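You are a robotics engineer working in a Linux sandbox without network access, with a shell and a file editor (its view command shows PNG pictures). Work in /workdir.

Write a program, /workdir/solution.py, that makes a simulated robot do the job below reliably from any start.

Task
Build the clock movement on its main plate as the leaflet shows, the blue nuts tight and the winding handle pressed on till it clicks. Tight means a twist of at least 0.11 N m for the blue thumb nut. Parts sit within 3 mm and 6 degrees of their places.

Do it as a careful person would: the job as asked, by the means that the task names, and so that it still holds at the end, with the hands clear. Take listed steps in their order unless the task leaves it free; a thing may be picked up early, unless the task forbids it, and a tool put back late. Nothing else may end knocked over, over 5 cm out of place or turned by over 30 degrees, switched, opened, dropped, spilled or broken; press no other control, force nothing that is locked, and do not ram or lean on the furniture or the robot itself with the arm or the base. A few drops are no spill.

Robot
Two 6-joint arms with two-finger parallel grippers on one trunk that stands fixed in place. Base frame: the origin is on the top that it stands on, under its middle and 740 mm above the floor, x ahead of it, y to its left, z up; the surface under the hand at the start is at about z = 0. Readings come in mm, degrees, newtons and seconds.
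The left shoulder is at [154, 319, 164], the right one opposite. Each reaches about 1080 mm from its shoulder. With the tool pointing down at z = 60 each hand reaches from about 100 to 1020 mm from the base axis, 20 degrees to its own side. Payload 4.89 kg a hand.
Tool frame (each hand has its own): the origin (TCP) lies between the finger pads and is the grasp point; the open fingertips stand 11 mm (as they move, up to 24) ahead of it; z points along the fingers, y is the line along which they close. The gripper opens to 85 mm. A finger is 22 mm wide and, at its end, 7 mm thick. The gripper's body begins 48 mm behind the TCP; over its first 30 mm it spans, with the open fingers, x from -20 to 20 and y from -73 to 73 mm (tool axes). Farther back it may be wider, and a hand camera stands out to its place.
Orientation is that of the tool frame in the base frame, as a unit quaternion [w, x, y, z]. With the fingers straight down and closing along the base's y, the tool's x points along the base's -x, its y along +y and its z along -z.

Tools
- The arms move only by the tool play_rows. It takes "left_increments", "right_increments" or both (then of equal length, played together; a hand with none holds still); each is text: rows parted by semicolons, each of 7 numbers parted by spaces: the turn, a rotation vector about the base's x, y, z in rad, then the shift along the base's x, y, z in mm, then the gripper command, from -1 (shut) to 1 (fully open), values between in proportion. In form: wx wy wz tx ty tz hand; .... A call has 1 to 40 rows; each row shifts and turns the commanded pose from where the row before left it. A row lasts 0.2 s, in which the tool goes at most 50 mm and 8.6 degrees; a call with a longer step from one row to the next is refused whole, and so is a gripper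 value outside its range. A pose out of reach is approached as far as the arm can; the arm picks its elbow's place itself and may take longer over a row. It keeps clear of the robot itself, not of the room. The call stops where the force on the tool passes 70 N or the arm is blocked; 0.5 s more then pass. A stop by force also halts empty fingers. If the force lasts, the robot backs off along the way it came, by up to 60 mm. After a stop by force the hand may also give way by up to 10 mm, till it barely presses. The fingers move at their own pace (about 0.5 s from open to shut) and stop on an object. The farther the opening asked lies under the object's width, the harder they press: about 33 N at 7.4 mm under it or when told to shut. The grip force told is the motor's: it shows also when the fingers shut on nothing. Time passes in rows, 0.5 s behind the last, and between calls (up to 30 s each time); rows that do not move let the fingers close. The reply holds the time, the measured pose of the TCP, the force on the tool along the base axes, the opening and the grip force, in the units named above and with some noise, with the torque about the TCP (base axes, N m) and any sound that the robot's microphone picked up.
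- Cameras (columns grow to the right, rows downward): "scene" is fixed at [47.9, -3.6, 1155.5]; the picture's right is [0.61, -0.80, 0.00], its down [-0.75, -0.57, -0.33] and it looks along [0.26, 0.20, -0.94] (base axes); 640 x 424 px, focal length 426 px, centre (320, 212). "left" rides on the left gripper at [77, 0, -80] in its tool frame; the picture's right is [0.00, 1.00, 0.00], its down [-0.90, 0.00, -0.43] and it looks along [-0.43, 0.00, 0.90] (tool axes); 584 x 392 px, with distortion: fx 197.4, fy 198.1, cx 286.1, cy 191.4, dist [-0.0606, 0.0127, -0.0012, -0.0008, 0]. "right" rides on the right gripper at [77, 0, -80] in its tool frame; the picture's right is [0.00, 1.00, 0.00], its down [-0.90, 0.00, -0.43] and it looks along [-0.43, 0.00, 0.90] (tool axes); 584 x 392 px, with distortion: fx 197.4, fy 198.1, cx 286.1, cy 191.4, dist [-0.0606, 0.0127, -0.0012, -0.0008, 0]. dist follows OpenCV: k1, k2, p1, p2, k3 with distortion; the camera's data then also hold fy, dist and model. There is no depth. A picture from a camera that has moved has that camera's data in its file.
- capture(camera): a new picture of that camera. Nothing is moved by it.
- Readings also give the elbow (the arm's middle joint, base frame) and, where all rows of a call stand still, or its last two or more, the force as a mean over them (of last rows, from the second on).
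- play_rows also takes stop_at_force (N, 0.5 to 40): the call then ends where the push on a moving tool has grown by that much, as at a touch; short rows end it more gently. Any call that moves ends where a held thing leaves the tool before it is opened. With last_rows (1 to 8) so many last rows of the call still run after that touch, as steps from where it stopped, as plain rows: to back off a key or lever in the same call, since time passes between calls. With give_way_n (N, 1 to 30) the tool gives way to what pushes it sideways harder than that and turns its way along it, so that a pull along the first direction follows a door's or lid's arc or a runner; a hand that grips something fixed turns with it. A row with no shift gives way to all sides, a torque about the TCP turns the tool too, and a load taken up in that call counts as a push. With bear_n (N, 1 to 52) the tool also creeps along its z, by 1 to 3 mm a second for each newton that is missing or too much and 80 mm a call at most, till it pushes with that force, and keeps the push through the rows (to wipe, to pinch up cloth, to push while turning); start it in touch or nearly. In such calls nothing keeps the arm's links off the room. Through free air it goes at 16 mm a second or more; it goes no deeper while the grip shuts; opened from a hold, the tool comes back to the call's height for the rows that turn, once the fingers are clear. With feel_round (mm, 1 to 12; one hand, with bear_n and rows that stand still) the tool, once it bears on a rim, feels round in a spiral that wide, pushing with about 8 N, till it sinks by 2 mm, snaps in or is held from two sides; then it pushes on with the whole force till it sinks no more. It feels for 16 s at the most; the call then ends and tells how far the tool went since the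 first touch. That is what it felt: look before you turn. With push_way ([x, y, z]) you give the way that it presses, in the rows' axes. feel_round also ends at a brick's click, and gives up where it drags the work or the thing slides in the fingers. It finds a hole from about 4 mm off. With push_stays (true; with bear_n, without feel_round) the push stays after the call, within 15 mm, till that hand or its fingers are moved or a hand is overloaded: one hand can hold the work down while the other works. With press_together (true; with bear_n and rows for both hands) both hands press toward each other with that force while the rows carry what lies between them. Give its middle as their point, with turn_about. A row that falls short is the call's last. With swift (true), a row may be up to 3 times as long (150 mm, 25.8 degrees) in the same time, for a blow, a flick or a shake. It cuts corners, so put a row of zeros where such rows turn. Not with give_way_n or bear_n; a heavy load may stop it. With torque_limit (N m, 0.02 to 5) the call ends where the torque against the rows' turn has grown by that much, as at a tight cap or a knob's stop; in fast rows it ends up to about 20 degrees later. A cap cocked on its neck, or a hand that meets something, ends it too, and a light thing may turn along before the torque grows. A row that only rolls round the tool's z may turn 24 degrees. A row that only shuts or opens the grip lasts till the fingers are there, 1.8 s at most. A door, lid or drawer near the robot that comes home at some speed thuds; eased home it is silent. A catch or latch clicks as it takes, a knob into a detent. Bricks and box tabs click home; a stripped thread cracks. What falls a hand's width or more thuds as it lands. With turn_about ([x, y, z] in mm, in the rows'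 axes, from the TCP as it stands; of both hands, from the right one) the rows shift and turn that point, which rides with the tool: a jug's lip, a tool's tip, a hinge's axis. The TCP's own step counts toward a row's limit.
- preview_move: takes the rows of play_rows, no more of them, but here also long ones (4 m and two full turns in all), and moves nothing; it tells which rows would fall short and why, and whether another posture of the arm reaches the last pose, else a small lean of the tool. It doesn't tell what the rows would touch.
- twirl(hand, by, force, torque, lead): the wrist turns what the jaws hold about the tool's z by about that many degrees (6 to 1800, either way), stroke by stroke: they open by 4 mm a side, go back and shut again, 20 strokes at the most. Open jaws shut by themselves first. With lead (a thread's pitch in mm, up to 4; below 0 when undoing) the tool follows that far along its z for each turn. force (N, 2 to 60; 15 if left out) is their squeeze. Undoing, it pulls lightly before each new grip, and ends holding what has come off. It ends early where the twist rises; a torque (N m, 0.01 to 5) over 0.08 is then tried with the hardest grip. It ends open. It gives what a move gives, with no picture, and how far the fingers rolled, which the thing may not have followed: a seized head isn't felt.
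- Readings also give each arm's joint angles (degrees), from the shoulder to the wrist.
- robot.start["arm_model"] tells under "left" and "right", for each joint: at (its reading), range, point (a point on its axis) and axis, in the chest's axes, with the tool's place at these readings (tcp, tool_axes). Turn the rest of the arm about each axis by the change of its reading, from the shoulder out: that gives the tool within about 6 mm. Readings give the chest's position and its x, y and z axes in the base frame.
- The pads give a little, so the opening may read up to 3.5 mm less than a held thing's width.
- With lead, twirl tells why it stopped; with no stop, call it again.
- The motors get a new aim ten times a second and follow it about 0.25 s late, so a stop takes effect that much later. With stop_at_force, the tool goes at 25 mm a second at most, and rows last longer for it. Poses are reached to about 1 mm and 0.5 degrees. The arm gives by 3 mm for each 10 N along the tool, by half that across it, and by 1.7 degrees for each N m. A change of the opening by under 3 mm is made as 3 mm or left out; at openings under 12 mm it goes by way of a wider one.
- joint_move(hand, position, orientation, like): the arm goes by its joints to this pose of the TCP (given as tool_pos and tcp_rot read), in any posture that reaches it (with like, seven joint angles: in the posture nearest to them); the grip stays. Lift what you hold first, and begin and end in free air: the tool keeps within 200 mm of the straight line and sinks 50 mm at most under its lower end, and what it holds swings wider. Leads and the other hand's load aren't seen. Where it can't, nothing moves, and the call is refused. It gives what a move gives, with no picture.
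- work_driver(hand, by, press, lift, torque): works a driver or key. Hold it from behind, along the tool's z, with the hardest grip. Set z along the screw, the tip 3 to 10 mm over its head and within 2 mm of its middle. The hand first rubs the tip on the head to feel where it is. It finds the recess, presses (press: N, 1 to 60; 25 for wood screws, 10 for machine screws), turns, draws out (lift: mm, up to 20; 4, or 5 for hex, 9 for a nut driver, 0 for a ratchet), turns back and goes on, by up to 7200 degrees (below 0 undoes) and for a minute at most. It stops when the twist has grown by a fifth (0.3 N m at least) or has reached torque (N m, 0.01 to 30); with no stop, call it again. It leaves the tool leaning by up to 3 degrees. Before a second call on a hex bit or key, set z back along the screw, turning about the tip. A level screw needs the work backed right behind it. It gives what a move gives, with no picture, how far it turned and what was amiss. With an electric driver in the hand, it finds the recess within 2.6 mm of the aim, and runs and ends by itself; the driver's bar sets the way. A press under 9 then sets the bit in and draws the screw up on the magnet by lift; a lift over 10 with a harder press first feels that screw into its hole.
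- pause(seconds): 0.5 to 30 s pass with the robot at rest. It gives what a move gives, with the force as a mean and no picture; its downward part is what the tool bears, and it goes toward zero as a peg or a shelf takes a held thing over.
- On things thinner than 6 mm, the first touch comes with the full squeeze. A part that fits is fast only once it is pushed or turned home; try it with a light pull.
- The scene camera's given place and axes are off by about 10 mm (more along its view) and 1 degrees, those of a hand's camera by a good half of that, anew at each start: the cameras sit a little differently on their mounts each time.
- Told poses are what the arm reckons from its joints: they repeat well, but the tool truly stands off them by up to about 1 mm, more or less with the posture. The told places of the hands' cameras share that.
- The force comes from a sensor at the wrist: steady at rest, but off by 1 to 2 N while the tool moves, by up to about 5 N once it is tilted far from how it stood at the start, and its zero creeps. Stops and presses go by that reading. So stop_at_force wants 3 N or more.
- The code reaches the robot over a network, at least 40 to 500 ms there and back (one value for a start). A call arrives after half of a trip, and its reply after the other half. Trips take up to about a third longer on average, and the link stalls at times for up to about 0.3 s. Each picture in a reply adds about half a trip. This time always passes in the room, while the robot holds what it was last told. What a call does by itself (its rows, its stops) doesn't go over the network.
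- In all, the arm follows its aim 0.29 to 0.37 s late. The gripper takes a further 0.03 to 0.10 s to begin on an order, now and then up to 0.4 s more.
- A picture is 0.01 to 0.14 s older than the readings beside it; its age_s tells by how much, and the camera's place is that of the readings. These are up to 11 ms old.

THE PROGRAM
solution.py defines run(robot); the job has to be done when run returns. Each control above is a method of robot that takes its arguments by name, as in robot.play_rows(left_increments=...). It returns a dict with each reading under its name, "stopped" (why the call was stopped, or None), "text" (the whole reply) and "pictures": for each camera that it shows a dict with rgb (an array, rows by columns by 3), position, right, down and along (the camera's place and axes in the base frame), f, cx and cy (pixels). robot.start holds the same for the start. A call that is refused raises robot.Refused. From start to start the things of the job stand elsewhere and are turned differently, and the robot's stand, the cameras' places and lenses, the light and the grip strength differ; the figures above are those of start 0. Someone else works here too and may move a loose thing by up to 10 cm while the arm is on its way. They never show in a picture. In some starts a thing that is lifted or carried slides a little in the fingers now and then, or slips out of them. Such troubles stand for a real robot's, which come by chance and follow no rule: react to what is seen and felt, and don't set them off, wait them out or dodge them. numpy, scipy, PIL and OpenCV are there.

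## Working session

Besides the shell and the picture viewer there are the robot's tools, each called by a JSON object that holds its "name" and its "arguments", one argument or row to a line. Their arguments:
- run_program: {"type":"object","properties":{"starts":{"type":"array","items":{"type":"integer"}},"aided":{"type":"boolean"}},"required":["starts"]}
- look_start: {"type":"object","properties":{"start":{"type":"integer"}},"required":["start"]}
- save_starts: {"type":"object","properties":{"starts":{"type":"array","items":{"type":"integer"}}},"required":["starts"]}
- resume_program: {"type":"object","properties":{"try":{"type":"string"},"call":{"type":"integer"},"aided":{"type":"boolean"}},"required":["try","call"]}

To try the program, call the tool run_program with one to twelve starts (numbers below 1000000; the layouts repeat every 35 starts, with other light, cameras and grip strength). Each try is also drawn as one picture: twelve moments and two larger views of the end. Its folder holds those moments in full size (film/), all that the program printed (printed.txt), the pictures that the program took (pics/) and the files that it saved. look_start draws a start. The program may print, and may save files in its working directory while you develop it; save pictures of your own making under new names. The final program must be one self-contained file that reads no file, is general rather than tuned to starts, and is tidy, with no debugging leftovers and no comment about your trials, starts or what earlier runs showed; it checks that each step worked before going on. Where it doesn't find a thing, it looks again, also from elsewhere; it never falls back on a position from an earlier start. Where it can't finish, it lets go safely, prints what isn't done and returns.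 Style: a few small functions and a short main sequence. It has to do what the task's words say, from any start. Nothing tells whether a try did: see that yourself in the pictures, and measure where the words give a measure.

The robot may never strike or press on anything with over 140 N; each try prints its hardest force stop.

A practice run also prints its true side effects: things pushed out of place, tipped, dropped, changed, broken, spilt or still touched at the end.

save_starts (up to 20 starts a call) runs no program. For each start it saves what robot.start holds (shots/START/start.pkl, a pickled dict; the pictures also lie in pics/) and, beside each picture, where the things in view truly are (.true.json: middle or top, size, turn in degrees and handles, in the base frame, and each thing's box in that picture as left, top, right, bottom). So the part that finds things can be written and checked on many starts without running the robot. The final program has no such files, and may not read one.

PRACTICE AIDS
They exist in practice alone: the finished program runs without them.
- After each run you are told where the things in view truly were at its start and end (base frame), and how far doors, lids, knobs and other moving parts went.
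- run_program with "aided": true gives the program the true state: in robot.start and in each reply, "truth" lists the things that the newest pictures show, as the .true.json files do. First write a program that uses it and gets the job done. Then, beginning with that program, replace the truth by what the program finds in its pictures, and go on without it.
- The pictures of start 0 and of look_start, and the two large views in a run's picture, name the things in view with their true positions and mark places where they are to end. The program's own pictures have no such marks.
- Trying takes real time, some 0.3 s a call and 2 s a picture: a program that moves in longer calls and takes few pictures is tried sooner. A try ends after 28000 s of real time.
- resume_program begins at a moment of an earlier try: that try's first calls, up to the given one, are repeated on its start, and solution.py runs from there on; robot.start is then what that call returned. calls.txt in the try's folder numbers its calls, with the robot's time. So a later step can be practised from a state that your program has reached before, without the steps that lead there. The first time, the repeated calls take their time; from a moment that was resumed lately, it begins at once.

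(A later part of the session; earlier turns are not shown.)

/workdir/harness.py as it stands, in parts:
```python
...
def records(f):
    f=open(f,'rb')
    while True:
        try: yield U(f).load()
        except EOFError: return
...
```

{"name": "run_program", "arguments": {
  "starts": [0,8,9,10,13,21,25,29],
  "aided": true
}}

```text
start 0: the program ran to its end; ended at 3298 s after 1182 calls; force stops 0; side effects: none; picture: runs/024_start0/film.png
truly, at the start (base frame, mm): mainspring barrel middle [126.0, 311.0, 21.0], turned -10.0 degrees; centre wheel middle [308.0, 314.0, 29.0], turned -37.0 degrees; third wheel middle [201.0, -23.0, 16.0], turned 137.0 degrees; escape wheel middle [341.0, 412.0, 21.0], turned 172.0 degrees; pallet fork middle [479.0, 290.0, 29.0], turned -92.0 degrees; balance wheel middle [402.0, 258.0, 29.0], turned -90.0 degrees; ratchet wheel middle [501.0, 347.0, 11.0], turned -103.0 degrees; barrel bridge middle [389.0, -183.0, 20.0], turned -82.0 degrees; train bridge middle [228.0, -228.0, 20.0], turned -82.0 degrees; brass pillar middle [310.0, -74.0, 22.0], turned 165.0 degrees; brass pillar middle [521.0, -36.0, 15.0], turned -40.0 degrees; brass pillar middle [372.0, 183.0, 22.0], turned 127.0 degrees; brass pillar middle [374.0, 107.0, 10.0], turned 65.0 degrees; blue thumb nut middle [386.0, 60.0, 7.0], turned 46.0 degrees; blue thumb nut middle [461.0, 27.0, 15.0], turned -76.0 degrees; blue thumb nut middle [156.0, 162.0, 7.0], turned 178.0 degrees
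truly, at the end (base frame, mm): mainspring barrel middle [284.0, 128.0, 49.0], turned -36.0 degrees; centre wheel middle [304.0, 100.0, 49.0], turned -8.0 degrees; third wheel middle [286.0, 74.0, 49.0], turned 22.0 degrees; fourth wheel middle [310.0, 60.0, 49.0], turned -125.0 degrees; escape wheel middle [315.0, 36.0, 49.0], turned 85.0 degrees; balance wheel middle [273.0, 7.0, 49.0], turned -136.0 degrees; ratchet wheel middle [284.0, 128.0, 80.0], turned -156.0 degrees; barrel bridge middle [297.0, 128.0, 72.0], turned -90.0 degrees; train bridge middle [280.0, 31.0, 72.0], turned -90.0 degrees; brass pillar middle [251.0, 156.0, 48.0], turned -161.0 degrees; brass pillar middle [342.0, 106.0, 48.0], turned 127.0 degrees; brass pillar middle [247.0, 80.0, 48.0], turned -154.0 degrees; blue thumb nut middle [251.0, 156.0, 81.0], turned 37.0 degrees; blue thumb nut middle [247.0, 80.0, 81.0], turned 18.0 degrees; blue thumb nut middle [342.0, 106.0, 81.0], turned -124.0 degrees; blue thumb nut middle [302.0, -17.0, 81.0], turned -37.0 degrees
Trying again: the escape is not where it was thought to be.
Trying again: the fingers met something beside the pillar.
Trying again: the hand was stopped: stopped in row 16 (right hand): the arm was blocked (forearm on something outside); the commanded pose is now the measured one.
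Trying again: the fingers met something beside the nut.
Trying again: the grip on the nut missed.
rss 1293 cpu 282 built 19 calls 1182 sim 3298 real 4455

start 8: the program ran to its end; ended at 3112 s after 1144 calls; force stops 0; side effects: none; picture: runs/024_start8/film.png
truly, at the start (base frame, mm): mainspring barrel middle [280.0, 286.0, 29.0], turned -77.0 degrees; centre wheel middle [350.0, 99.0, 19.0], turned 99.0 degrees; third wheel middle [487.0, 190.0, 29.0], turned 40.0 degrees; fourth wheel middle [153.0, 325.0, 21.0], turned 72.0 degrees; escape wheel middle [204.0, 101.0, 11.0], turned -8.0 degrees; pallet fork middle [447.0, 123.0, 29.0], turned 13.0 degrees; balance wheel middle [224.0, 52.0, 27.0], turned -15.0 degrees; ratchet wheel middle [356.0, 256.0, 14.0], turned -169.0 degrees; barrel bridge middle [434.0, -255.0, 20.0], turned -89.0 degrees; train bridge middle [268.0, -279.0, 20.0], turned -89.0 degrees; brass pillar middle [188.0, -59.0, 22.0], turned -11.0 degrees; brass pillar middle [513.0, 2.0, 22.0], turned 134.0 degrees; brass pillar middle [519.0, 253.0, 22.0], turned 170.0 degrees; brass pillar middle [421.0, -121.0, 30.0], turned -76.0 degrees; blue thumb nut middle [503.0, 92.0, 8.0], turned -168.0 degrees; blue thumb nut middle [383.0, -100.0, 9.0], turned 93.0 degrees
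truly, at the end (base frame, mm): mainspring barrel middle [284.0, 28.0, 49.0], turned -93.0 degrees; centre wheel middle [304.0, 0.0, 49.0], turned 113.0 degrees; third wheel middle [286.0, -26.0, 49.0], turned 9.0 degrees; fourth wheel middle [310.0, -39.0, 49.0], turned 94.0 degrees; pallet fork middle [291.0, -80.0, 49.0], turned 35.0 degrees; balance wheel middle [272.0, -93.0, 49.0], turned -24.0 degrees; ratchet wheel middle [284.0, 28.0, 80.0], turned 176.0 degrees; barrel bridge middle [296.0, 28.0, 72.0], turned -90.0 degrees; train bridge middle [280.0, -68.0, 72.0], turned -90.0 degrees; brass pillar middle [251.0, 56.0, 48.0], turned 26.0 degrees; brass pillar middle [247.0, -20.0, 48.0], turned 113.0 degrees; brass pillar middle [302.0, -117.0, 48.0], turned 94.0 degrees; brass pillar middle [342.0, 6.0, 48.0], turned -64.0 degrees; blue thumb nut middle [302.0, -117.0, 81.0], turned -14.0 degrees; blue thumb nut middle [247.0, -20.0, 81.0], turned 32.0 degrees; blue thumb nut middle [342.0, 6.0, 81.0], turned -174.0 degrees
rss 1172 cpu 257 built 19 calls 1144 sim 3112 real 4248

start 9: the program ran to its end; ended at 215 s after 109 calls; force stops 0; side effects: none; picture: runs/024_start9/film.png
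truly, at the start (base frame, mm): mainspring barrel middle [38.0, 110.0, 21.0], turned -32.0 degrees; centre wheel middle [215.0, -83.0, 27.0], turned 175.0 degrees; third wheel middle [339.0, 219.0, 29.0], turned -35.0 degrees; fourth wheel middle [120.0, 109.0, 21.0], turned 50.0 degrees; escape wheel middle [85.0, 261.0, 21.0], turned 20.0 degrees; pallet fork middle [320.0, 360.0, 21.0], turned 51.0 degrees; balance wheel middle [335.0, 9.0, 16.0], turned 101.0 degrees; ratchet wheel middle [474.0, 336.0, 6.0], turned 135.0 degrees; barrel bridge middle [359.0, -213.0, 20.0], turned -88.0 degrees; train bridge middle [194.0, -242.0, 20.0], turned -88.0 degrees; brass pillar middle [432.0, 26.0, 30.0], turned -149.0 degrees; brass pillar middle [321.0, 161.0, 6.0], turned 90.0 degrees; brass pillar middle [327.0, -42.0, 20.0], turned 32.0 degrees; brass pillar middle [462.0, -280.0, 22.0], turned -72.0 degrees; blue thumb nut middle [404.0, 112.0, 15.0], turned 146.0 degrees; blue thumb nut middle [326.0, 63.0, 9.0], turned -92.0 degrees
truly, at the end (base frame, mm): mainspring barrel middle [82.0, 196.0, 21.0], turned -27.0 degrees; third wheel middle [339.0, 219.0, 29.0], turned -35.0 degrees; fourth wheel middle [120.0, 109.0, 21.0], turned 50.0 degrees; escape wheel middle [85.0, 261.0, 21.0], turned 20.0 degrees; pallet fork middle [320.0, 360.0, 21.0], turned 51.0 degrees; balance wheel middle [335.0, 9.0, 16.0], turned 101.0 degrees; ratchet wheel middle [474.0, 336.0, 6.0], turned 135.0 degrees; barrel bridge middle [359.0, -213.0, 20.0], turned -88.0 degrees; brass pillar middle [432.0, 26.0, 30.0], turned -149.0 degrees; brass pillar middle [321.0, 161.0, 6.0], turned 90.0 degrees; brass pillar middle [327.0, -42.0, 20.0], turned 32.0 degrees; brass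 pillar middle [462.0, -280.0, 22.0], turned -72.0 degrees; blue thumb nut middle [404.0, 112.0, 15.0], turned 146.0 degrees; blue thumb nut middle [326.0, 63.0, 9.0], turned -92.0 degrees; blue thumb nut middle [351.0, -113.0, 7.0], turned -117.0 degrees; blue thumb nut middle [465.0, -27.0, 9.0], turned 88.0 degrees
Trying again: the barrel is not where it was thought to be.
^^^^^^^^^^^^^^^^^^^^^
  File "/workdir/core.py", line 1041, in grip
    self.play(STILL)
    ~~~~~~~~~^^^^^^^
  File "/workdir/core.py", line 984, in play
    self.reply = self.robot.play_rows(**rows, **options)
                 ~~~~~~~~~~~~~~~~~~~~^^^^^^^^^^^^^^^^^^^
  File "/workdir/harness.py", line 15, in g
    r=f(**k); S.calls+=1; S.t=r.get('time',S.t)
           ~~~~~~~~~~~~^^
Refused: 1.19294 is not a number from -1 to 1

rss 380 cpu 61 built 0 calls 108 sim 213 real 362

start 10: the simulator could not run this start; take another

start 13: the simulator could not run this start; take another

start 21: the simulator could not run this start; take another

start 25: the program ran to its end; ended at 3465 s after 1321 calls; force stops 0; side effects: none; picture: runs/024_start25/film.png
truly, at the start (base frame, mm): mainspring barrel middle [101.0, -47.0, 21.0], turned 8.0 degrees; third wheel middle [164.0, -209.0, 21.0], turned 178.0 degrees; fourth wheel middle [397.0, -151.0, 29.0], turned -130.0 degrees; escape wheel middle [349.0, -48.0, 29.0], turned 111.0 degrees; pallet fork middle [398.0, 14.0, 21.0], turned 14.0 degrees; balance wheel middle [273.0, -194.0, 16.0], turned 32.0 degrees; ratchet wheel middle [449.0, 18.0, 6.0], turned 73.0 degrees; barrel bridge middle [328.0, -556.0, 20.0], turned -75.0 degrees; train bridge middle [173.0, -621.0, 20.0], turned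 -75.0 degrees; brass pillar middle [497.0, -440.0, 30.0], turned -174.0 degrees; brass pillar middle [491.0, -400.0, 30.0], turned 145.0 degrees; brass pillar middle [521.0, -365.0, 16.0], turned 88.0 degrees; brass pillar middle [327.0, -436.0, 28.0], turned -13.0 degrees; blue thumb nut middle [438.0, -374.0, 15.0], turned 68.0 degrees; blue thumb nut middle [363.0, -328.0, 13.0], turned 156.0 degrees; blue thumb nut middle [472.0, -488.0, 7.0], turned 91.0 degrees
truly, at the end (base frame, mm): mainspring barrel middle [284.0, -272.0, 49.0], turned -115.0 degrees; centre wheel middle [304.0, -300.0, 49.0], turned 154.0 degrees; third wheel middle [286.0, -326.0, 49.0], turned -94.0 degrees; fourth wheel middle [310.0, -340.0, 49.0], turned -145.0 degrees; escape wheel middle [315.0, -364.0, 49.0], turned 51.0 degrees; pallet fork middle [292.0, -380.0, 49.0], turned 36.0 degrees; balance wheel middle [273.0, -393.0, 49.0], turned 151.0 degrees; ratchet wheel middle [449.0, 18.0, 6.0], turned 73.0 degrees; barrel bridge middle [297.0, -271.0, 72.0], turned -90.0 degrees; train bridge middle [280.0, -368.0, 72.0], turned -90.0 degrees; brass pillar middle [247.0, -320.0, 48.0], turned -99.0 degrees; brass pillar middle [342.0, -294.0, 48.0], turned -169.0 degrees; brass pillar middle [251.0, -244.0, 48.0], turned 33.0 degrees; blue thumb nut middle [247.0, -320.0, 81.0], turned 53.0 degrees; blue thumb nut middle [251.0, -244.0, 81.0], turned 106.0 degrees; blue thumb nut middle [342.0, -294.0, 81.0], turned -119.0 degrees
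Trying again: the grip on the pillar missed.
Trying again: the way was cut short: stopped in row 20 (right hand): the held thing left the tool; the commanded pose is now the measured one.
Trying again: the lift was cut short: stopped in row 4 (right hand): the held thing left the tool; the commanded pose is now the measured one.
Trying again: the way was cut short: stopped in row 8 (right hand): the held thing left the tool; the commanded pose is now the measured one.
Trying again: the nut is not where it was thought to be.
Stopped: no nut was found. Not fitted: nut, ratchet, handle.
rss 1304 cpu 366 built 16 calls 1321 sim 3465 real 4430

start 29: the simulator could not run this start; take another
```

```bash
cd /workdir; for s in 10 13 21 29; do echo == $s; ls runs/024_start$s 2>/dev/null| head -3; tail -n 2 runs/024_start$s/log.txt 2>/dev/null | cut -c1-200; done; dmesg 2>/dev/null | tail -3; ls /tmp | head; cat > lg.sh <<'E'
#!/bin/bash
# lg.sh run from-step to-step
awk -v a=$2 -v b=${3:-99} '/=== step/{s=$6} s>=a&&s<=b' runs/$1/log.txt | cut -c1-${W:-210}
E
chmod +x lg.sh; ./lg.sh 024_start25 7 99 | grep -v "twirl" | sed 's/^\[\([0-9]*\) [0-9]* [0-9]*\]/\1/'
```

```text
== 10
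ck0.pkl
ck1.pkl
ck2.pkl
[394 697 836]  hold [1.4 0.8 0. ] [-0.   0.   0.1] w 12.5 su 0.57 true[-1.6  0.1 -0.5] t1
[399 704 848]  slide from [294.5  21.5 138.9]
== 13
ck0.pkl
ck1.pkl
ck2.pkl
[412 696 846]  sits True 0.67 true[-0.4 -0.4  0. ] t0
[412 696 846] === step 8 pillar
== 21
ck0.pkl
ck1.pkl
ck10.pkl
[787 1967 2786]  sits True 0.66 true[ 0.8 -0.1  0.5] t0
[787 1967 2786] === step 16 nut
== 29
ck0.pkl
ck1.pkl
ck2.pkl
[393 711 833]  sits True 0.55 true[-0.6 -0.2  0. ] t0
[393 711 833] === step 6 balance
bash_jobs.1000
bash_tool_ddac912f-52d7-44e1-8d5c-fddfa4f68335
p
421 === step 7 pillar
430  stock 3 ['pillar [ 326.7 -435.6   28.5] t0 su0.71 true[ 0.3 -0.4 -0.5] t0'] miss []
430  no plan
443  stock 3 ['pillar [ 326.7 -435.4   28. ] t0 su0.73 true[ 0.3 -0.6  0. ] t0'] miss []
445  plan right seat c2.1 w11.7/21.7 s0/0 tip [ 0.  0. 33.]
455  took pillar [ 326.7 -435.3   27.9] t0 su0.71 true[ 0.3 -0.7  0.1] t0 w 12.0
459  hold [ 0.5 -0.7  0. ] [ 0. -0. -0.] w 12.0 su 0.55 true[ 0.6 -0.5 -0.1] t1
460  slide from [ 251.8 -242.6  144. ]
462    * play_rows stopped in row 19 (right hand): the force on the tool changed by as mu  [ 251.8 -242.6   83. ] F [-0.9  0.7  0.5] w 11.6
462  slid to 0.7 over seat [ 251.8 -242.6   83. ]
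466  sits True 0.58 true[ 0.4 -0.6  0.1] t0
466 === step 8 pillar
475  stock 3 ['pillar [ 490.6 -399.3   30.1] t0 su0.68 true[ 0.4 -0.7 -0.1] t0', 'pillar [ 496.6 -439.1   29.8] t0 su0.55 true[ 0.4 -0.9  0.2] t0'] miss []
477  plan right seat c1.2 w11.7/21.7 s0/0 tip [ 0.  0. 33.]
487  took pillar [ 490.7 -399.4   30. ] t0 su0.67 true[ 0.3 -0.6 -0. ] t0 w 12.4
491  hold [ 0.3 -0.9  0. ] [ 0. -0.  0.] w 12.4 su 0.66 true[ 0.1 -0.1  0.2] t0
496  slide from [ 341.5 -293.2  145.6]
498    * play_rows stopped in row 21 (right hand): the force on the tool changed by as mu  [ 342.1 -293.    83.4] F [ 0.2 -0.7  0.5] w 12.4
498  slid to 0.2 over seat [ 342.1 -293.    83.4]
502  sits True 0.41 true[ 0.4 -0.5 -0.1] t0
502 === step 9 pillar
511  stock 3 ['pillar [ 496.6 -439.1   29.8] t0 su0.69 true[ 0.4 -0.9  0.2] t0'] miss []
513  plan right relay t0 [376.9 -98.5   8. ] c2.6 w11.7/21.7 s0/0 tip [ 0.  0. 33.]
523  took pillar [ 496.5 -439.2   29.8] t0 su0.70 true[ 0.5 -0.8  0.2] t0 w 11.6
527  hold [-0.1 -0.5  0. ] [ 0. -0.  0.] w 11.6 su 0.67 true[ 0.4 -0.4  1. ] t1
533    * play_rows stopped in row 14 (right hand): the force on the tool changed by as mu  [377.4 -98.2  64.8] F [ 0.3 -0.3  0.5] w 11.6
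536  put down pillar [377.4 -98.6  29.6] t0 su0.70
549  stock 3 ['pillar [376.6 -98.6  30.2] t0 su0.69 true[ 0.4 -0.4 -0.2] t0'] miss []
551  plan left seat c1.1 w11.7/21.7 s0/0 tip [ 0.  0. 33.]
558  took pillar [376.7 -98.6  30.2] t0 su0.70 true[ 0.3 -0.4 -0.2] t0 w 12.4
562  hold [0.2 0.2 0. ] [-0. -0. -0.] w 12.4 su 0.60 true[ 0.5 -0.2 -0.3] t1
567  slide from [ 246.6 -319.4  145.7]
569    * play_rows stopped in row 22 (left hand): the force on the tool changed by as muc  [ 246.  -319.5   83.8] F [0.6 0.3 1.9] w 12.4
569  slid to 0.6 over seat [ 246.  -319.5   83.8]
573  sits True 0.37 true[ 0.4 -0.6  0.1] t0
573 === step 10 pillar
582  stock 3 ['pillar [ 519.8 -364.8   16.6] t63 su0.71 true[ 1.2 -0.2 -0.6] t63'] miss []
584  plan left relay t90 [267.8 -81.4  13.8] c12.9 w11.7/21.7 s27/0 tip [ 1.5 -0.1 22. ]
590    * play_rows stopped in row 2 (left hand): the held thing left the tool; the comman  [ 509.8 -364.5   38.9] F [-0.2  0.8  3. ] w 0.0
591 PRINT Trying again: the grip on the pillar missed.
606  stock 3 ['pillar [ 523.2 -376.7    6.6] t90 su0.76 true[ 0.8 -0.3 -0.6] t90'] miss []
608  plan right relay t90 [ 426.2 -702.5    5.8] c17.1 w11.7/21.7 s40/40 tip [ 2.9  0.7 23. ]
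618  took pillar [ 523.2 -376.7    6.5] t89 su0.71 true[ 0.8 -0.3 -0.5] t90 w 11.6
622  hold [0.3 0.1 0. ] [ 0. -0.  0.] w 11.6 su 0.32 true[-0.8 -1.1 -0.8] t89
626    * play_rows stopped in row 13 (right hand): the force on the tool changed by as mu  [ 459.7 -721.7   28.8] F [ 2.1  0.  -0.7] w 11.6
630  put down pillar [ 445.2 -713.7    7.6] t90 su0.71
639  stock 3 ['pillar [ 444.3 -714.2    6. ] t90 su0.73 true[ 0.7 -0.8 -0. ] t90'] miss []
641  plan right relay t0 [ 463.4 -617.6    0. ] c7.6 w11.7/21.7 s40/50 tip [ 2.9  0.7 23. ]
651  took pillar [ 444.4 -714.3    6.1] t90 su0.71 true[ 0.6 -0.7 -0.1] t90 w 11.6
654    * play_rows stopped in row 20 (right hand): the held thing left the tool; the comm  [ 458.3 -647.2  169.8] F [ 0.2 -0.2 -0.7] w 0.0
654 PRINT Trying again: the way was cut short: stopped in row 20 (right hand): the held thing left the tool; the commanded pose is now the measured one.
668  stock 4 ['pillar [ 414.5 -618.1   22.1] t0 su0.68 true[ 0.5  0.1 -0.1] t180'] miss []
677  stock 3 ['pillar [ 414.3 -618.2   22.3] t0 su0.67 true[ 0.7  0.2 -0.3] t180'] miss []
679  plan right seat c1.6 w11.7/21.7 s0/0 tip [ 0.  0. 33.]
685  took pillar [ 414.2 -618.2   22.1] t0 su0.68 true[ 0.8  0.2 -0.1] t180 w 11.6
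689  hold [-0.3  0.   0. ] [-0. -0.  0.] w 11.6 su 0.60 true[-0.2 -1.  -0. ] t179
694  slide from [ 302.1 -417.1  145.1]
696    * play_rows stopped in row 21 (right hand): the force on the tool changed by as mu  [ 302.2 -416.5   84.1] F [ 0.3 -0.5  0.8] w 11.6
696  slid to 1.0 over seat [ 302.2 -416.5   84.1]
700  sits True 0.48 true[ 0.5 -0.6 -0. ] t180
700 === step 11 barrel bridge
709  stock 3 ['barrel bridge [ 327.2 -555.5   20.2] t0 su0.73 true[ 0.8 -0.5 -0.2] t0'] miss []
711  plan right seat c2.0 w10.0/20.0 s0/0 tip [-43.9   1.9  -2.5]
717  took barrel bridge [ 327.2 -555.6   20.2] t0 su0.72 true[ 0.8 -0.4 -0.2] t0 w 10.0
721  hold [-1.1 -0.4  0. ] [-0. -0.  0.] w 10.0 su 0.60 true[ 0.6 -1.   0.2] t0
722  slide from [ 293.7 -285.3  117.5]
724  slid to 0.4 over seat [ 294.2 -284.9   92.5]
728  sits True 0.61 true[ 0.9 -0.2 -0. ] t1
728 === step 12 train bridge
737  stock 3 ['train bridge [ 173.  -620.    20.4] t0 su0.71 true[-0.  -1.  -0.4] t0'] miss []
739  plan right relay t0 [ 446.9 -704.9    0. ] c3.8 w10.0/20.0 s30/30 tip [ -8.2 -33.    2. ]
749  took train bridge [ 173.1 -620.1   20.4] t0 su0.69 true[-0.1 -0.9 -0.4] t0 w 10.0
750    * play_rows stopped in row 4 (right hand): the held thing left the tool; the comma  [ 152.6 -579.4   65.1] F [ 1.4  0.7 -1.7] w 0.0
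750 PRINT Trying again: the lift was cut short: stopped in row 4 (right hand): the held thing left the tool; the commanded pose is now the measured one.
764  stock 4 ['train bridge [ 172.8 -620.6   20.3] t0 su0.67 true[ 0.2 -0.4 -0.3] t0'] miss []
773  stock 3 ['train bridge [ 172.8 -620.8   20.5] t0 su0.68 true[ 0.2 -0.2 -0.5] t0'] miss []
775  plan right relay t0 [ 446.9 -704.9    0. ] c3.8 w10.0/20.0 s30/30 tip [ -8.2 -33.    2. ]
785  took train bridge [ 172.9 -620.8   20.5] t0 su0.69 true[ 0.1 -0.2 -0.5] t0 w 10.0
789  hold [-1.1 -0.5 -0. ] [ 0.  -0.  -0.6] w 10.0 su 0.73 true[0.3 0.1 0.2] t0
795    * play_rows stopped in row 12 (right hand): the force on the tool changed by as mu  [ 438.8 -683.    26.6] F [ 1.2  0.3 -0.9] w 10.0
798  put down train bridge [ 409.  -719.     4.2] t0 su0.69
807  stock 3 ['train bridge [ 408.9 -718.6    2.6] t0 su0.76 true[ 0.1 -0.4 -0.6] t0'] miss []
809  plan right seat c2.9 w10.0/20.0 s0/0 tip [ -7.  -25.6   0.5]
819  took train bridge [ 408.9 -718.6    2.5] t0 su0.76 true[ 0.1 -0.4 -0.5] t0 w 10.0
823  hold [ 0.7 -1.   0. ] [-0.   0.   0.2] w 10.0 su 0.64 true[ 0.2 -0.6 -0.4] t0
828  slide from [ 266.9 -322.1  112.8]
830    * play_rows stopped in row 9 (right hand): the force on the tool changed by as muc  [ 267.7 -321.5   95.7] F [ 0.5 -0.7  0.8] w 10.0
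831  slid to 1.8 over seat [ 267.4 -321.8   96.4]
835  sits True 0.58 true[ 0.6 -0.1  0. ] t1
835 === step 13 nut
844  stock 3 ['nut [ 362.5 -327.4   13.2] t0 su0.74 true[ 0.5 -0.6 -0.2] t0'] miss []
846  plan right relay t0 [ 445.3 -713.5    0. ] c3.8 w17.5/27.5 s10/10 tip [6.  0.  2.8]
853  took nut [ 362.6 -327.5   13.1] t0 su0.75 true[ 0.4 -0.5 -0.1] t0 w 18.0
857  hold [-0.9 -0.6 -0. ] [-0.  0. -0.] w 18.0 su 0.60 true[ 0.  -0.3  0. ] t0
863    * play_rows stopped in row 15 (right hand): the force on the tool changed by as mu  [ 451.1 -721.5   27. ] F [ 0.8 -0.4  0.5] w 18.0
866  put down nut [ 445.7 -713.6    7. ] t0 su0.75
875  stock 3 ['nut [ 445.5 -713.8    6.7] t0 su0.76 true[ 0.5 -0.2  0.3] t0'] miss []
877  plan right seat c2.0 w17.5/27.5 s0/0 tip [0.  0.  1.8]
885  took nut [ 445.5 -713.8    6.8] t0 su0.78 true[ 0.5 -0.2  0.2] t0 w 18.0
888    * play_rows stopped in row 8 (right hand): the held thing left the tool; the comma thud [ 464.1 -571.3  169.8] F [ 0.1 -0.5 -0.2] w 0.0
888 PRINT Trying again: the way was cut short: stopped in row 8 (right hand): the held thing left the tool; the commanded pose is now the measured one.
899  stock 3 ['nut [ 471.6 -487.6    7.2] t0 su0.79 true[ 0.4 -0.4 -0.2] t0'] miss ['nut']
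901  plan right seat c2.0 w17.5/27.5 s0/0 tip [0.  0.  1.8]
911  took nut [ 471.6 -487.6    7.1] t0 su0.80 true[ 0.4 -0.4 -0.1] t0 w 18.0
915  hold [-0.  -0.6  0. ] [-0. -0. -0.] w 18.0 su 0.69 true[ 0.7 -1.1 -0.5] t0
921    * play_rows stopped in row 11 (right hand): the force on the tool changed by as mu  [ 251.2 -242.7  105.8] F [-0.2 -0.6  0.3] w 18.0
921  nut from [ 251.2 -242.7  105.8]
924  nut to [ 250.7 -242.6   98.6]
928  sits True 0.58 true[ 0.4 -0.6  0.6] t0
928 === step 14 nut
941  stock 3 ['nut [ 180.8 -266.     7.1] t0 su0.81 true[ 0.2 -1.  -0.1] t0'] miss ['nut']
943  plan left seat c1.7 w17.5/27.5 s0/0 tip [0.  0.  1.8]
953  took nut [ 180.9 -266.     7.1] t0 su0.83 true[ 0.1 -1.  -0.1] t0 w 17.6
957  hold [-0.3  0.3  0. ] [ 0. -0.  0.] w 17.6 su 0.75 
963    * play_rows stopped in row 11 (left hand): the force on the tool changed by as muc  [ 341.4 -293.7  105.6] F [ 0.2 -0.1  0.7] w 17.6
963  nut from [ 341.4 -293.7  105.6]
966  nut to [ 341.4 -293.9   98.8]
970  sits True 0.63 
970 === step 15 nut
979  stock 3 ['nut [ 437.4 -373.6   15.2] t0 su0.84 true[ 0.6 -0.4 -0.2] t0'] miss ['nut']
981  plan left seat c2.2 w17.5/27.5 s0/0 tip [0.  0.  1.8]
987  took nut [ 437.3 -373.7   15.2] t0 su0.84 true[ 0.7 -0.3 -0.2] t0 w 18.0
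991  hold [-0.1  0.3  0. ] [ 0. -0.  0.] w 18.0 su 0.70 true[ 0.3 -0.2 -0.1] t0
997    * play_rows stopped in row 12 (left hand): the force on the tool changed by as muc  [ 246.5 -319.6  105.8] F [ 0.3 -0.1  1. ] w 18.0
997  nut from [ 246.5 -319.6  105.8]
1000  nut to [ 246.1 -319.7   98.7]
1004  sits True 0.64 true[ 0.5 -0.6  0.6] t0
1004 === step 16 nut
1016  stock 4 [] miss ['nut']
1065  stock 15 ['ratchet [449.5  18.5   6.2] t0 su0.57 true[-0.5 -0.5 -0.2] t0', 'handle [ 209.7 -406.7    6.2] t92 su0.56 '] miss ['nut']
1074  stock 3 ['nut [ 55.5 -34.5  15.3] t81 su0.40 '] miss []
1083  stock 3 [] miss ['nut']
1083 PRINT Trying again: the nut is not where it was thought to be.
1097  stock 4 [] miss ['nut']
1147  stock 15 ['ratchet [449.   18.1   6.4] t0 su0.63 true[-0.  -0.1 -0.4] t0', 'handle [ 209.6 -406.6    6. ] t92 su0.57 '] miss ['nut']
1160  stock 3 [] miss ['nut']
1169  stock 3 [] miss ['nut']
1178  stock 3 [] miss ['nut']
1187  stock 3 [] miss ['nut']
1196  stock 3 [] miss ['nut']
1205  stock 3 [] miss ['nut']
1214  stock 3 [] miss ['nut']
1264  stock 15 ['ratchet [448.6  18.7   5.7] t0 su0.62 true[ 0.4 -0.7  0.3] t0', 'handle [ 209.2 -406.5    6.7] t91 su0.58 '] miss ['nut']
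1277  stock 3 [] miss ['nut']
1286  stock 3 [] miss ['nut']
1295  stock 3 [] miss ['nut']
1304  stock 3 [] miss ['nut']
1317  stock 3 [] miss ['nut']
1317 PRINT Stopped: no nut was found. Not fitted: nut, ratchet, handle.
```

View /workdir/runs/024_start25/film.png

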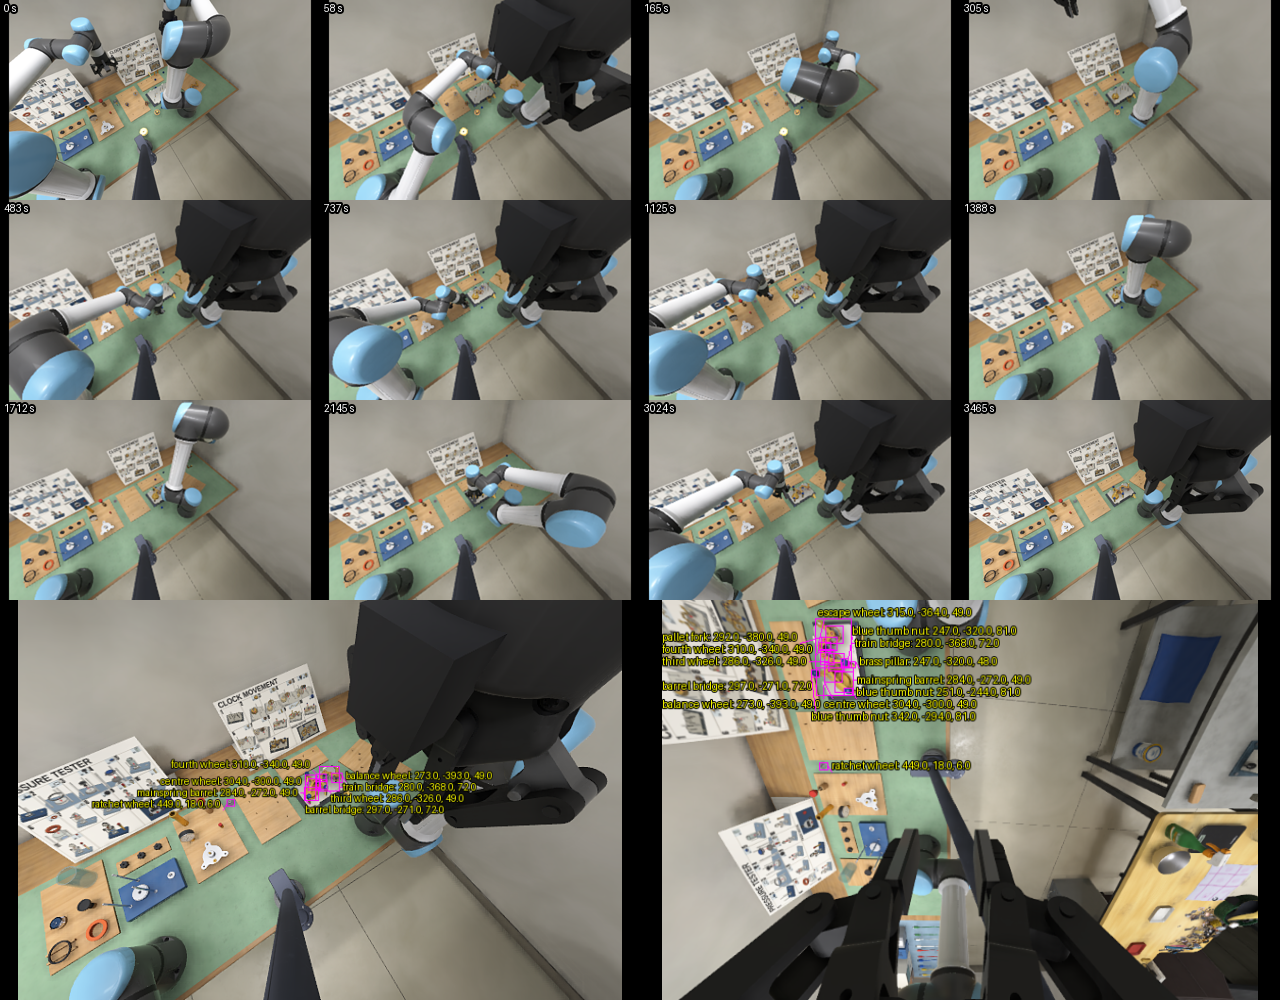

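```bash
cd /workdir && ls runs/024_start25/film; grep -n "left the tool\|thud" runs/024*/log.txt | cut -c1-220; grep -h "hold" runs/024*/log.txt | awk '{print}' | python3 -c "
import sys,re
for l in sys.stdin:
    m=re.search(r'hold \[(.*?)\] \[(.*?)\] w (\S+) su (\S+)(.*)',l)
    if not m: continue
    d=[float(x) for x in m[1].split()]; t=re.search(r'true\[(.*?)\] t(\S+)',l)
    e=[float(x) for x in t[1].split()] if t else [0]
    if max(map(abs,d))>1.2 or float(m[4])<0.5 or max(map(abs,e))>1.3: print(l.strip())
"
```

```text
00_0s.png
01_58s.png
02_165s.png
03_305s.png
04_483s.png
05_737s.png
06_1125s.png
07_1388s.png
08_1712s.png
09_2145s.png
10_3024s.png
11_3465s.png
runs/024_start0/log.txt:52:[294 646 743]    * play_rows None thud [329.8 398.9  85.7] F [-1.  -0.9  1.3] w 16.6
runs/024_start25/log.txt:113:[590 1214 1947]    * play_rows stopped in row 2 (left hand): the held thing left the tool; the comman  [ 509.8 -364.5   38.9] F [-0.2  0.8  3. ] w 0.0
runs/024_start25/log.txt:124:[654 1365 2095]    * play_rows stopped in row 20 (right hand): the held thing left the tool; the comm  [ 458.3 -647.2  169.8] F [ 0.2 -0.2 -0.7] w 0.0
runs/024_start25/log.txt:125:[654 1365 2095] PRINT Trying again: the way was cut short: stopped in row 20 (right hand): the held thing left the tool; the commanded pose is now the measured one.
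runs/024_start25/log.txt:147:[750 1593 2336]    * play_rows stopped in row 4 (right hand): the held thing left the tool; the comma  [ 152.6 -579.4   65.1] F [ 1.4  0.7 -1.7] w 0.0
runs/024_start25/log.txt:148:[750 1593 2336] PRINT Trying again: the lift was cut short: stopped in row 4 (right hand): the held thing left the tool; the commanded pose is now the measured one.
runs/024_start25/log.txt:174:[888 1923 2690]    * play_rows stopped in row 8 (right hand): the held thing left the tool; the comma thud [ 464.1 -571.3  169.8] F [ 0.1 -0.5 -0.2] w 0.0
runs/024_start25/log.txt:175:[888 1923 2690] PRINT Trying again: the way was cut short: stopped in row 8 (right hand): the held thing left the tool; the commanded pose is now the measured one.
[121 283 403]  hold [0.  1.1 0. ] [-0.  0.  0.] w 11.8 su 0.43 true[ 0.1 -1.2 -0.8] t4
[281 616 709]  hold [-0.3  0.3 -0. ] [ 0. -0. -0.] w 11.5 su 0.49 true[-0.7 -0.6  0.2] t1
[332 726 812]  hold [ 1.5 -0.1  0. ] [ 0.  0. -0.] w 27.8 su 0.57 true[-0.4 -1.3 -0. ] t2
[396 874 1549]  hold [0.2 0.3 0. ] [-0.   0.   0.1] w 12.6 su 0.55 true[-1.6 -1.2  0.3] t1
[469 1034 1703]  hold [-0.9  0.5 -0. ] [-0. -0.  0.] w 11.8 su 0.58 true[ 0.2 -1.5  0.5] t0
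[601 1350 2008]  hold [-0.6  0.2 -0. ] [ 0. -0. -0.] w 11.5 su 0.62 true[-1.2 -1.4 -1. ] t0
[690 1565 2219]  hold [-0.1 -0.2  0. ] [-0. -0.  0.] w 11.5 su 0.69 true[-1.8 -1.4 -0. ] t1
[217 389 534]  hold [-0.2  0.8 -0. ] [-0. -0. -0.] w 11.9 su 0.69 true[-1.8  0.2  1.5] t1
[289 517 653]  hold [0.8 0.2 0. ] [-0. -0.  0.] w 12.5 su 0.44 true[ 0.2 -0.1 -1.3] t0
[325 580 717]  hold [-0.4 -0.  -0. ] [-0. -0.  0.] w 11.6 su 0.48 true[ 1.5 -1.3 -0.1] t5
[359 635 770]  hold [0.9 0.5 0. ] [-0.  0.  0.] w 12.5 su 0.39 true[-1.2  0.4 -0.5] t0
[394 697 836]  hold [1.4 0.8 0. ] [-0.   0.   0.1] w 12.5 su 0.57 true[-1.6  0.1 -0.5] t1
[227 393 539]  hold [-0.8  0.5 -0. ] [-0.  0.  0.] w 11.8 su 0.49 true[-0.3  0.2 -0.3] t0
[303 510 656]  hold [-0.4  0.  -0. ] [-0.  -0.   0.2] w 12.5 su 0.48 true[-0.9  0.   0.4] t2
[254 480 612]  hold [ 0.7 -0.1  0. ] [-0.  0. -0.] w 12.4 su 0.42 true[ 0.3 -0.7  0.5] t0
[291 550 682]  hold [-0.1  0.3 -0. ] [-0.  0. -0.] w 12.1 su 0.46 true[-0.1 -0.1 -0.3] t1
[332 634 763]  hold [-0.5 -0.8 -0. ] [ 0.   0.  -0.1] w 11.5 su 0.48 true[ 0.4 -0.3  0.4] t1
[665 1272 2001]  hold [ 1.8 -0.8  0. ] [-0. -0.  0.] w 17.6 su 0.81
[123 263 429]  hold [-0.8 -0.5 -0. ] [-0.  0. -0.] w 11.6 su 0.45 true[ 0.8 -0.5 -0.8] t0
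[180 365 535]  hold [0.4 0.1 0. ] [-0.  0.  0.] w 11.6 su 0.49 true[ 0.9 -1.6 -0.2] t0
[246 491 647]  hold [ 0.4  0.4 -0. ] [-0.  0.  0.] w 12.0 su 0.57 true[ 1.5 -0.1 -0.2] t0
[279 552 707]  hold [0.6 0.2 0. ] [-0.  0. -0.] w 12.4 su 0.45 true[ 0.5 -1.  -0.8] t0
[622 1292 2023]  hold [0.3 0.1 0. ] [ 0. -0.  0.] w 11.6 su 0.32 true[-0.8 -1.1 -0.8] t89
[217 398 535]  hold [-0.  -0.4  0. ] [ 0. -0. -0.] w 11.5 su 0.43 true[0.2 2.  1.2] t7
[352 634 758]  hold [-0.2  0.7 -0. ] [-0.   0.   0.6] w 11.5 su 0.48 true[ 0.6 -0.3  0.9] t2
[159 334 482]  hold [ 0.5 -0.3 -0. ] [ 0.  0. -0.] w 12.4 su 0.48 true[0.1 0.7 0.4] t1
[262 536 671]  hold [ 0.1  0.1 -0. ] [-0.  0.  0.] w 11.5 su 0.49 true[0.6 0.2 0.2] t0
[395 815 1533]  hold [ 0.2 -0.   0. ] [0. 0. 0.] w 12.4 su 0.46 true[-0.   0.1 -0.4] t0
[817 1985 2740]  hold [ 1.6 -0.1  0. ] [-0.  0.  0.] w 18.0 su 0.50 true[-0.3  0.7 -0.8] t4
[1098 3017 4164]  hold [2.2 0.4 0. ] [-0.   0.  -0.1] w 37.9 su 0.63
```

```bash
cd /workdir && ls runs/024_start25/pics | wc -l; ls runs/024_start25/pics | tail -4; python3 - <<'E'
import harness,numpy as np
seen=set()
for r in harness.records('runs/024_start25/rec.pkl'):
    if r['call']>888:
        for t in r['truth']:
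            if 'nut' in t['name']: seen.add(tuple(np.round(t['centre'],-1)))
print(seen)
E
sed -n '880,892p' runs/024_start25/calls.txt | cut -c1-260
```

```text
562
977_right.json
977_right.png
992_right.json
992_right.png
{(np.float64(250.0), np.float64(-240.0), np.float64(100.0)), (np.float64(180.0), np.float64(-270.0), np.float64(10.0)), (np.float64(440.0), np.float64(-370.0), np.float64(20.0)), (np.float64(520.0), np.float64(-820.0), np.float64(10.0)), (np.float64(250.0), np.float64(-240.0), np.float64(80.0)), (np.float64(340.0), np.float64(-290.0), np.float64(80.0)), (np.float64(250.0), np.float64(-320.0), np.float64(100.0)), (np.float64(250.0), np.float64(-320.0), np.float64(80.0)), (np.float64(470.0), np.float64(-490.0), np.float64(10.0))}
880 1906.6 s capture
881 1909.2 s play_rows
882 1911.0 s play_rows
883 1912.7 s play_rows
884 1916.2 s play_rows
885 1918.0 s play_rows
886 1919.9 s play_rows
887 1920.3 s preview_move
888 1922.9 s play_rows
889 1924.6 s play_rows
890 1926.1 s play_rows
891 1929.3 s preview_move
892 1933.2 s play_rows
```

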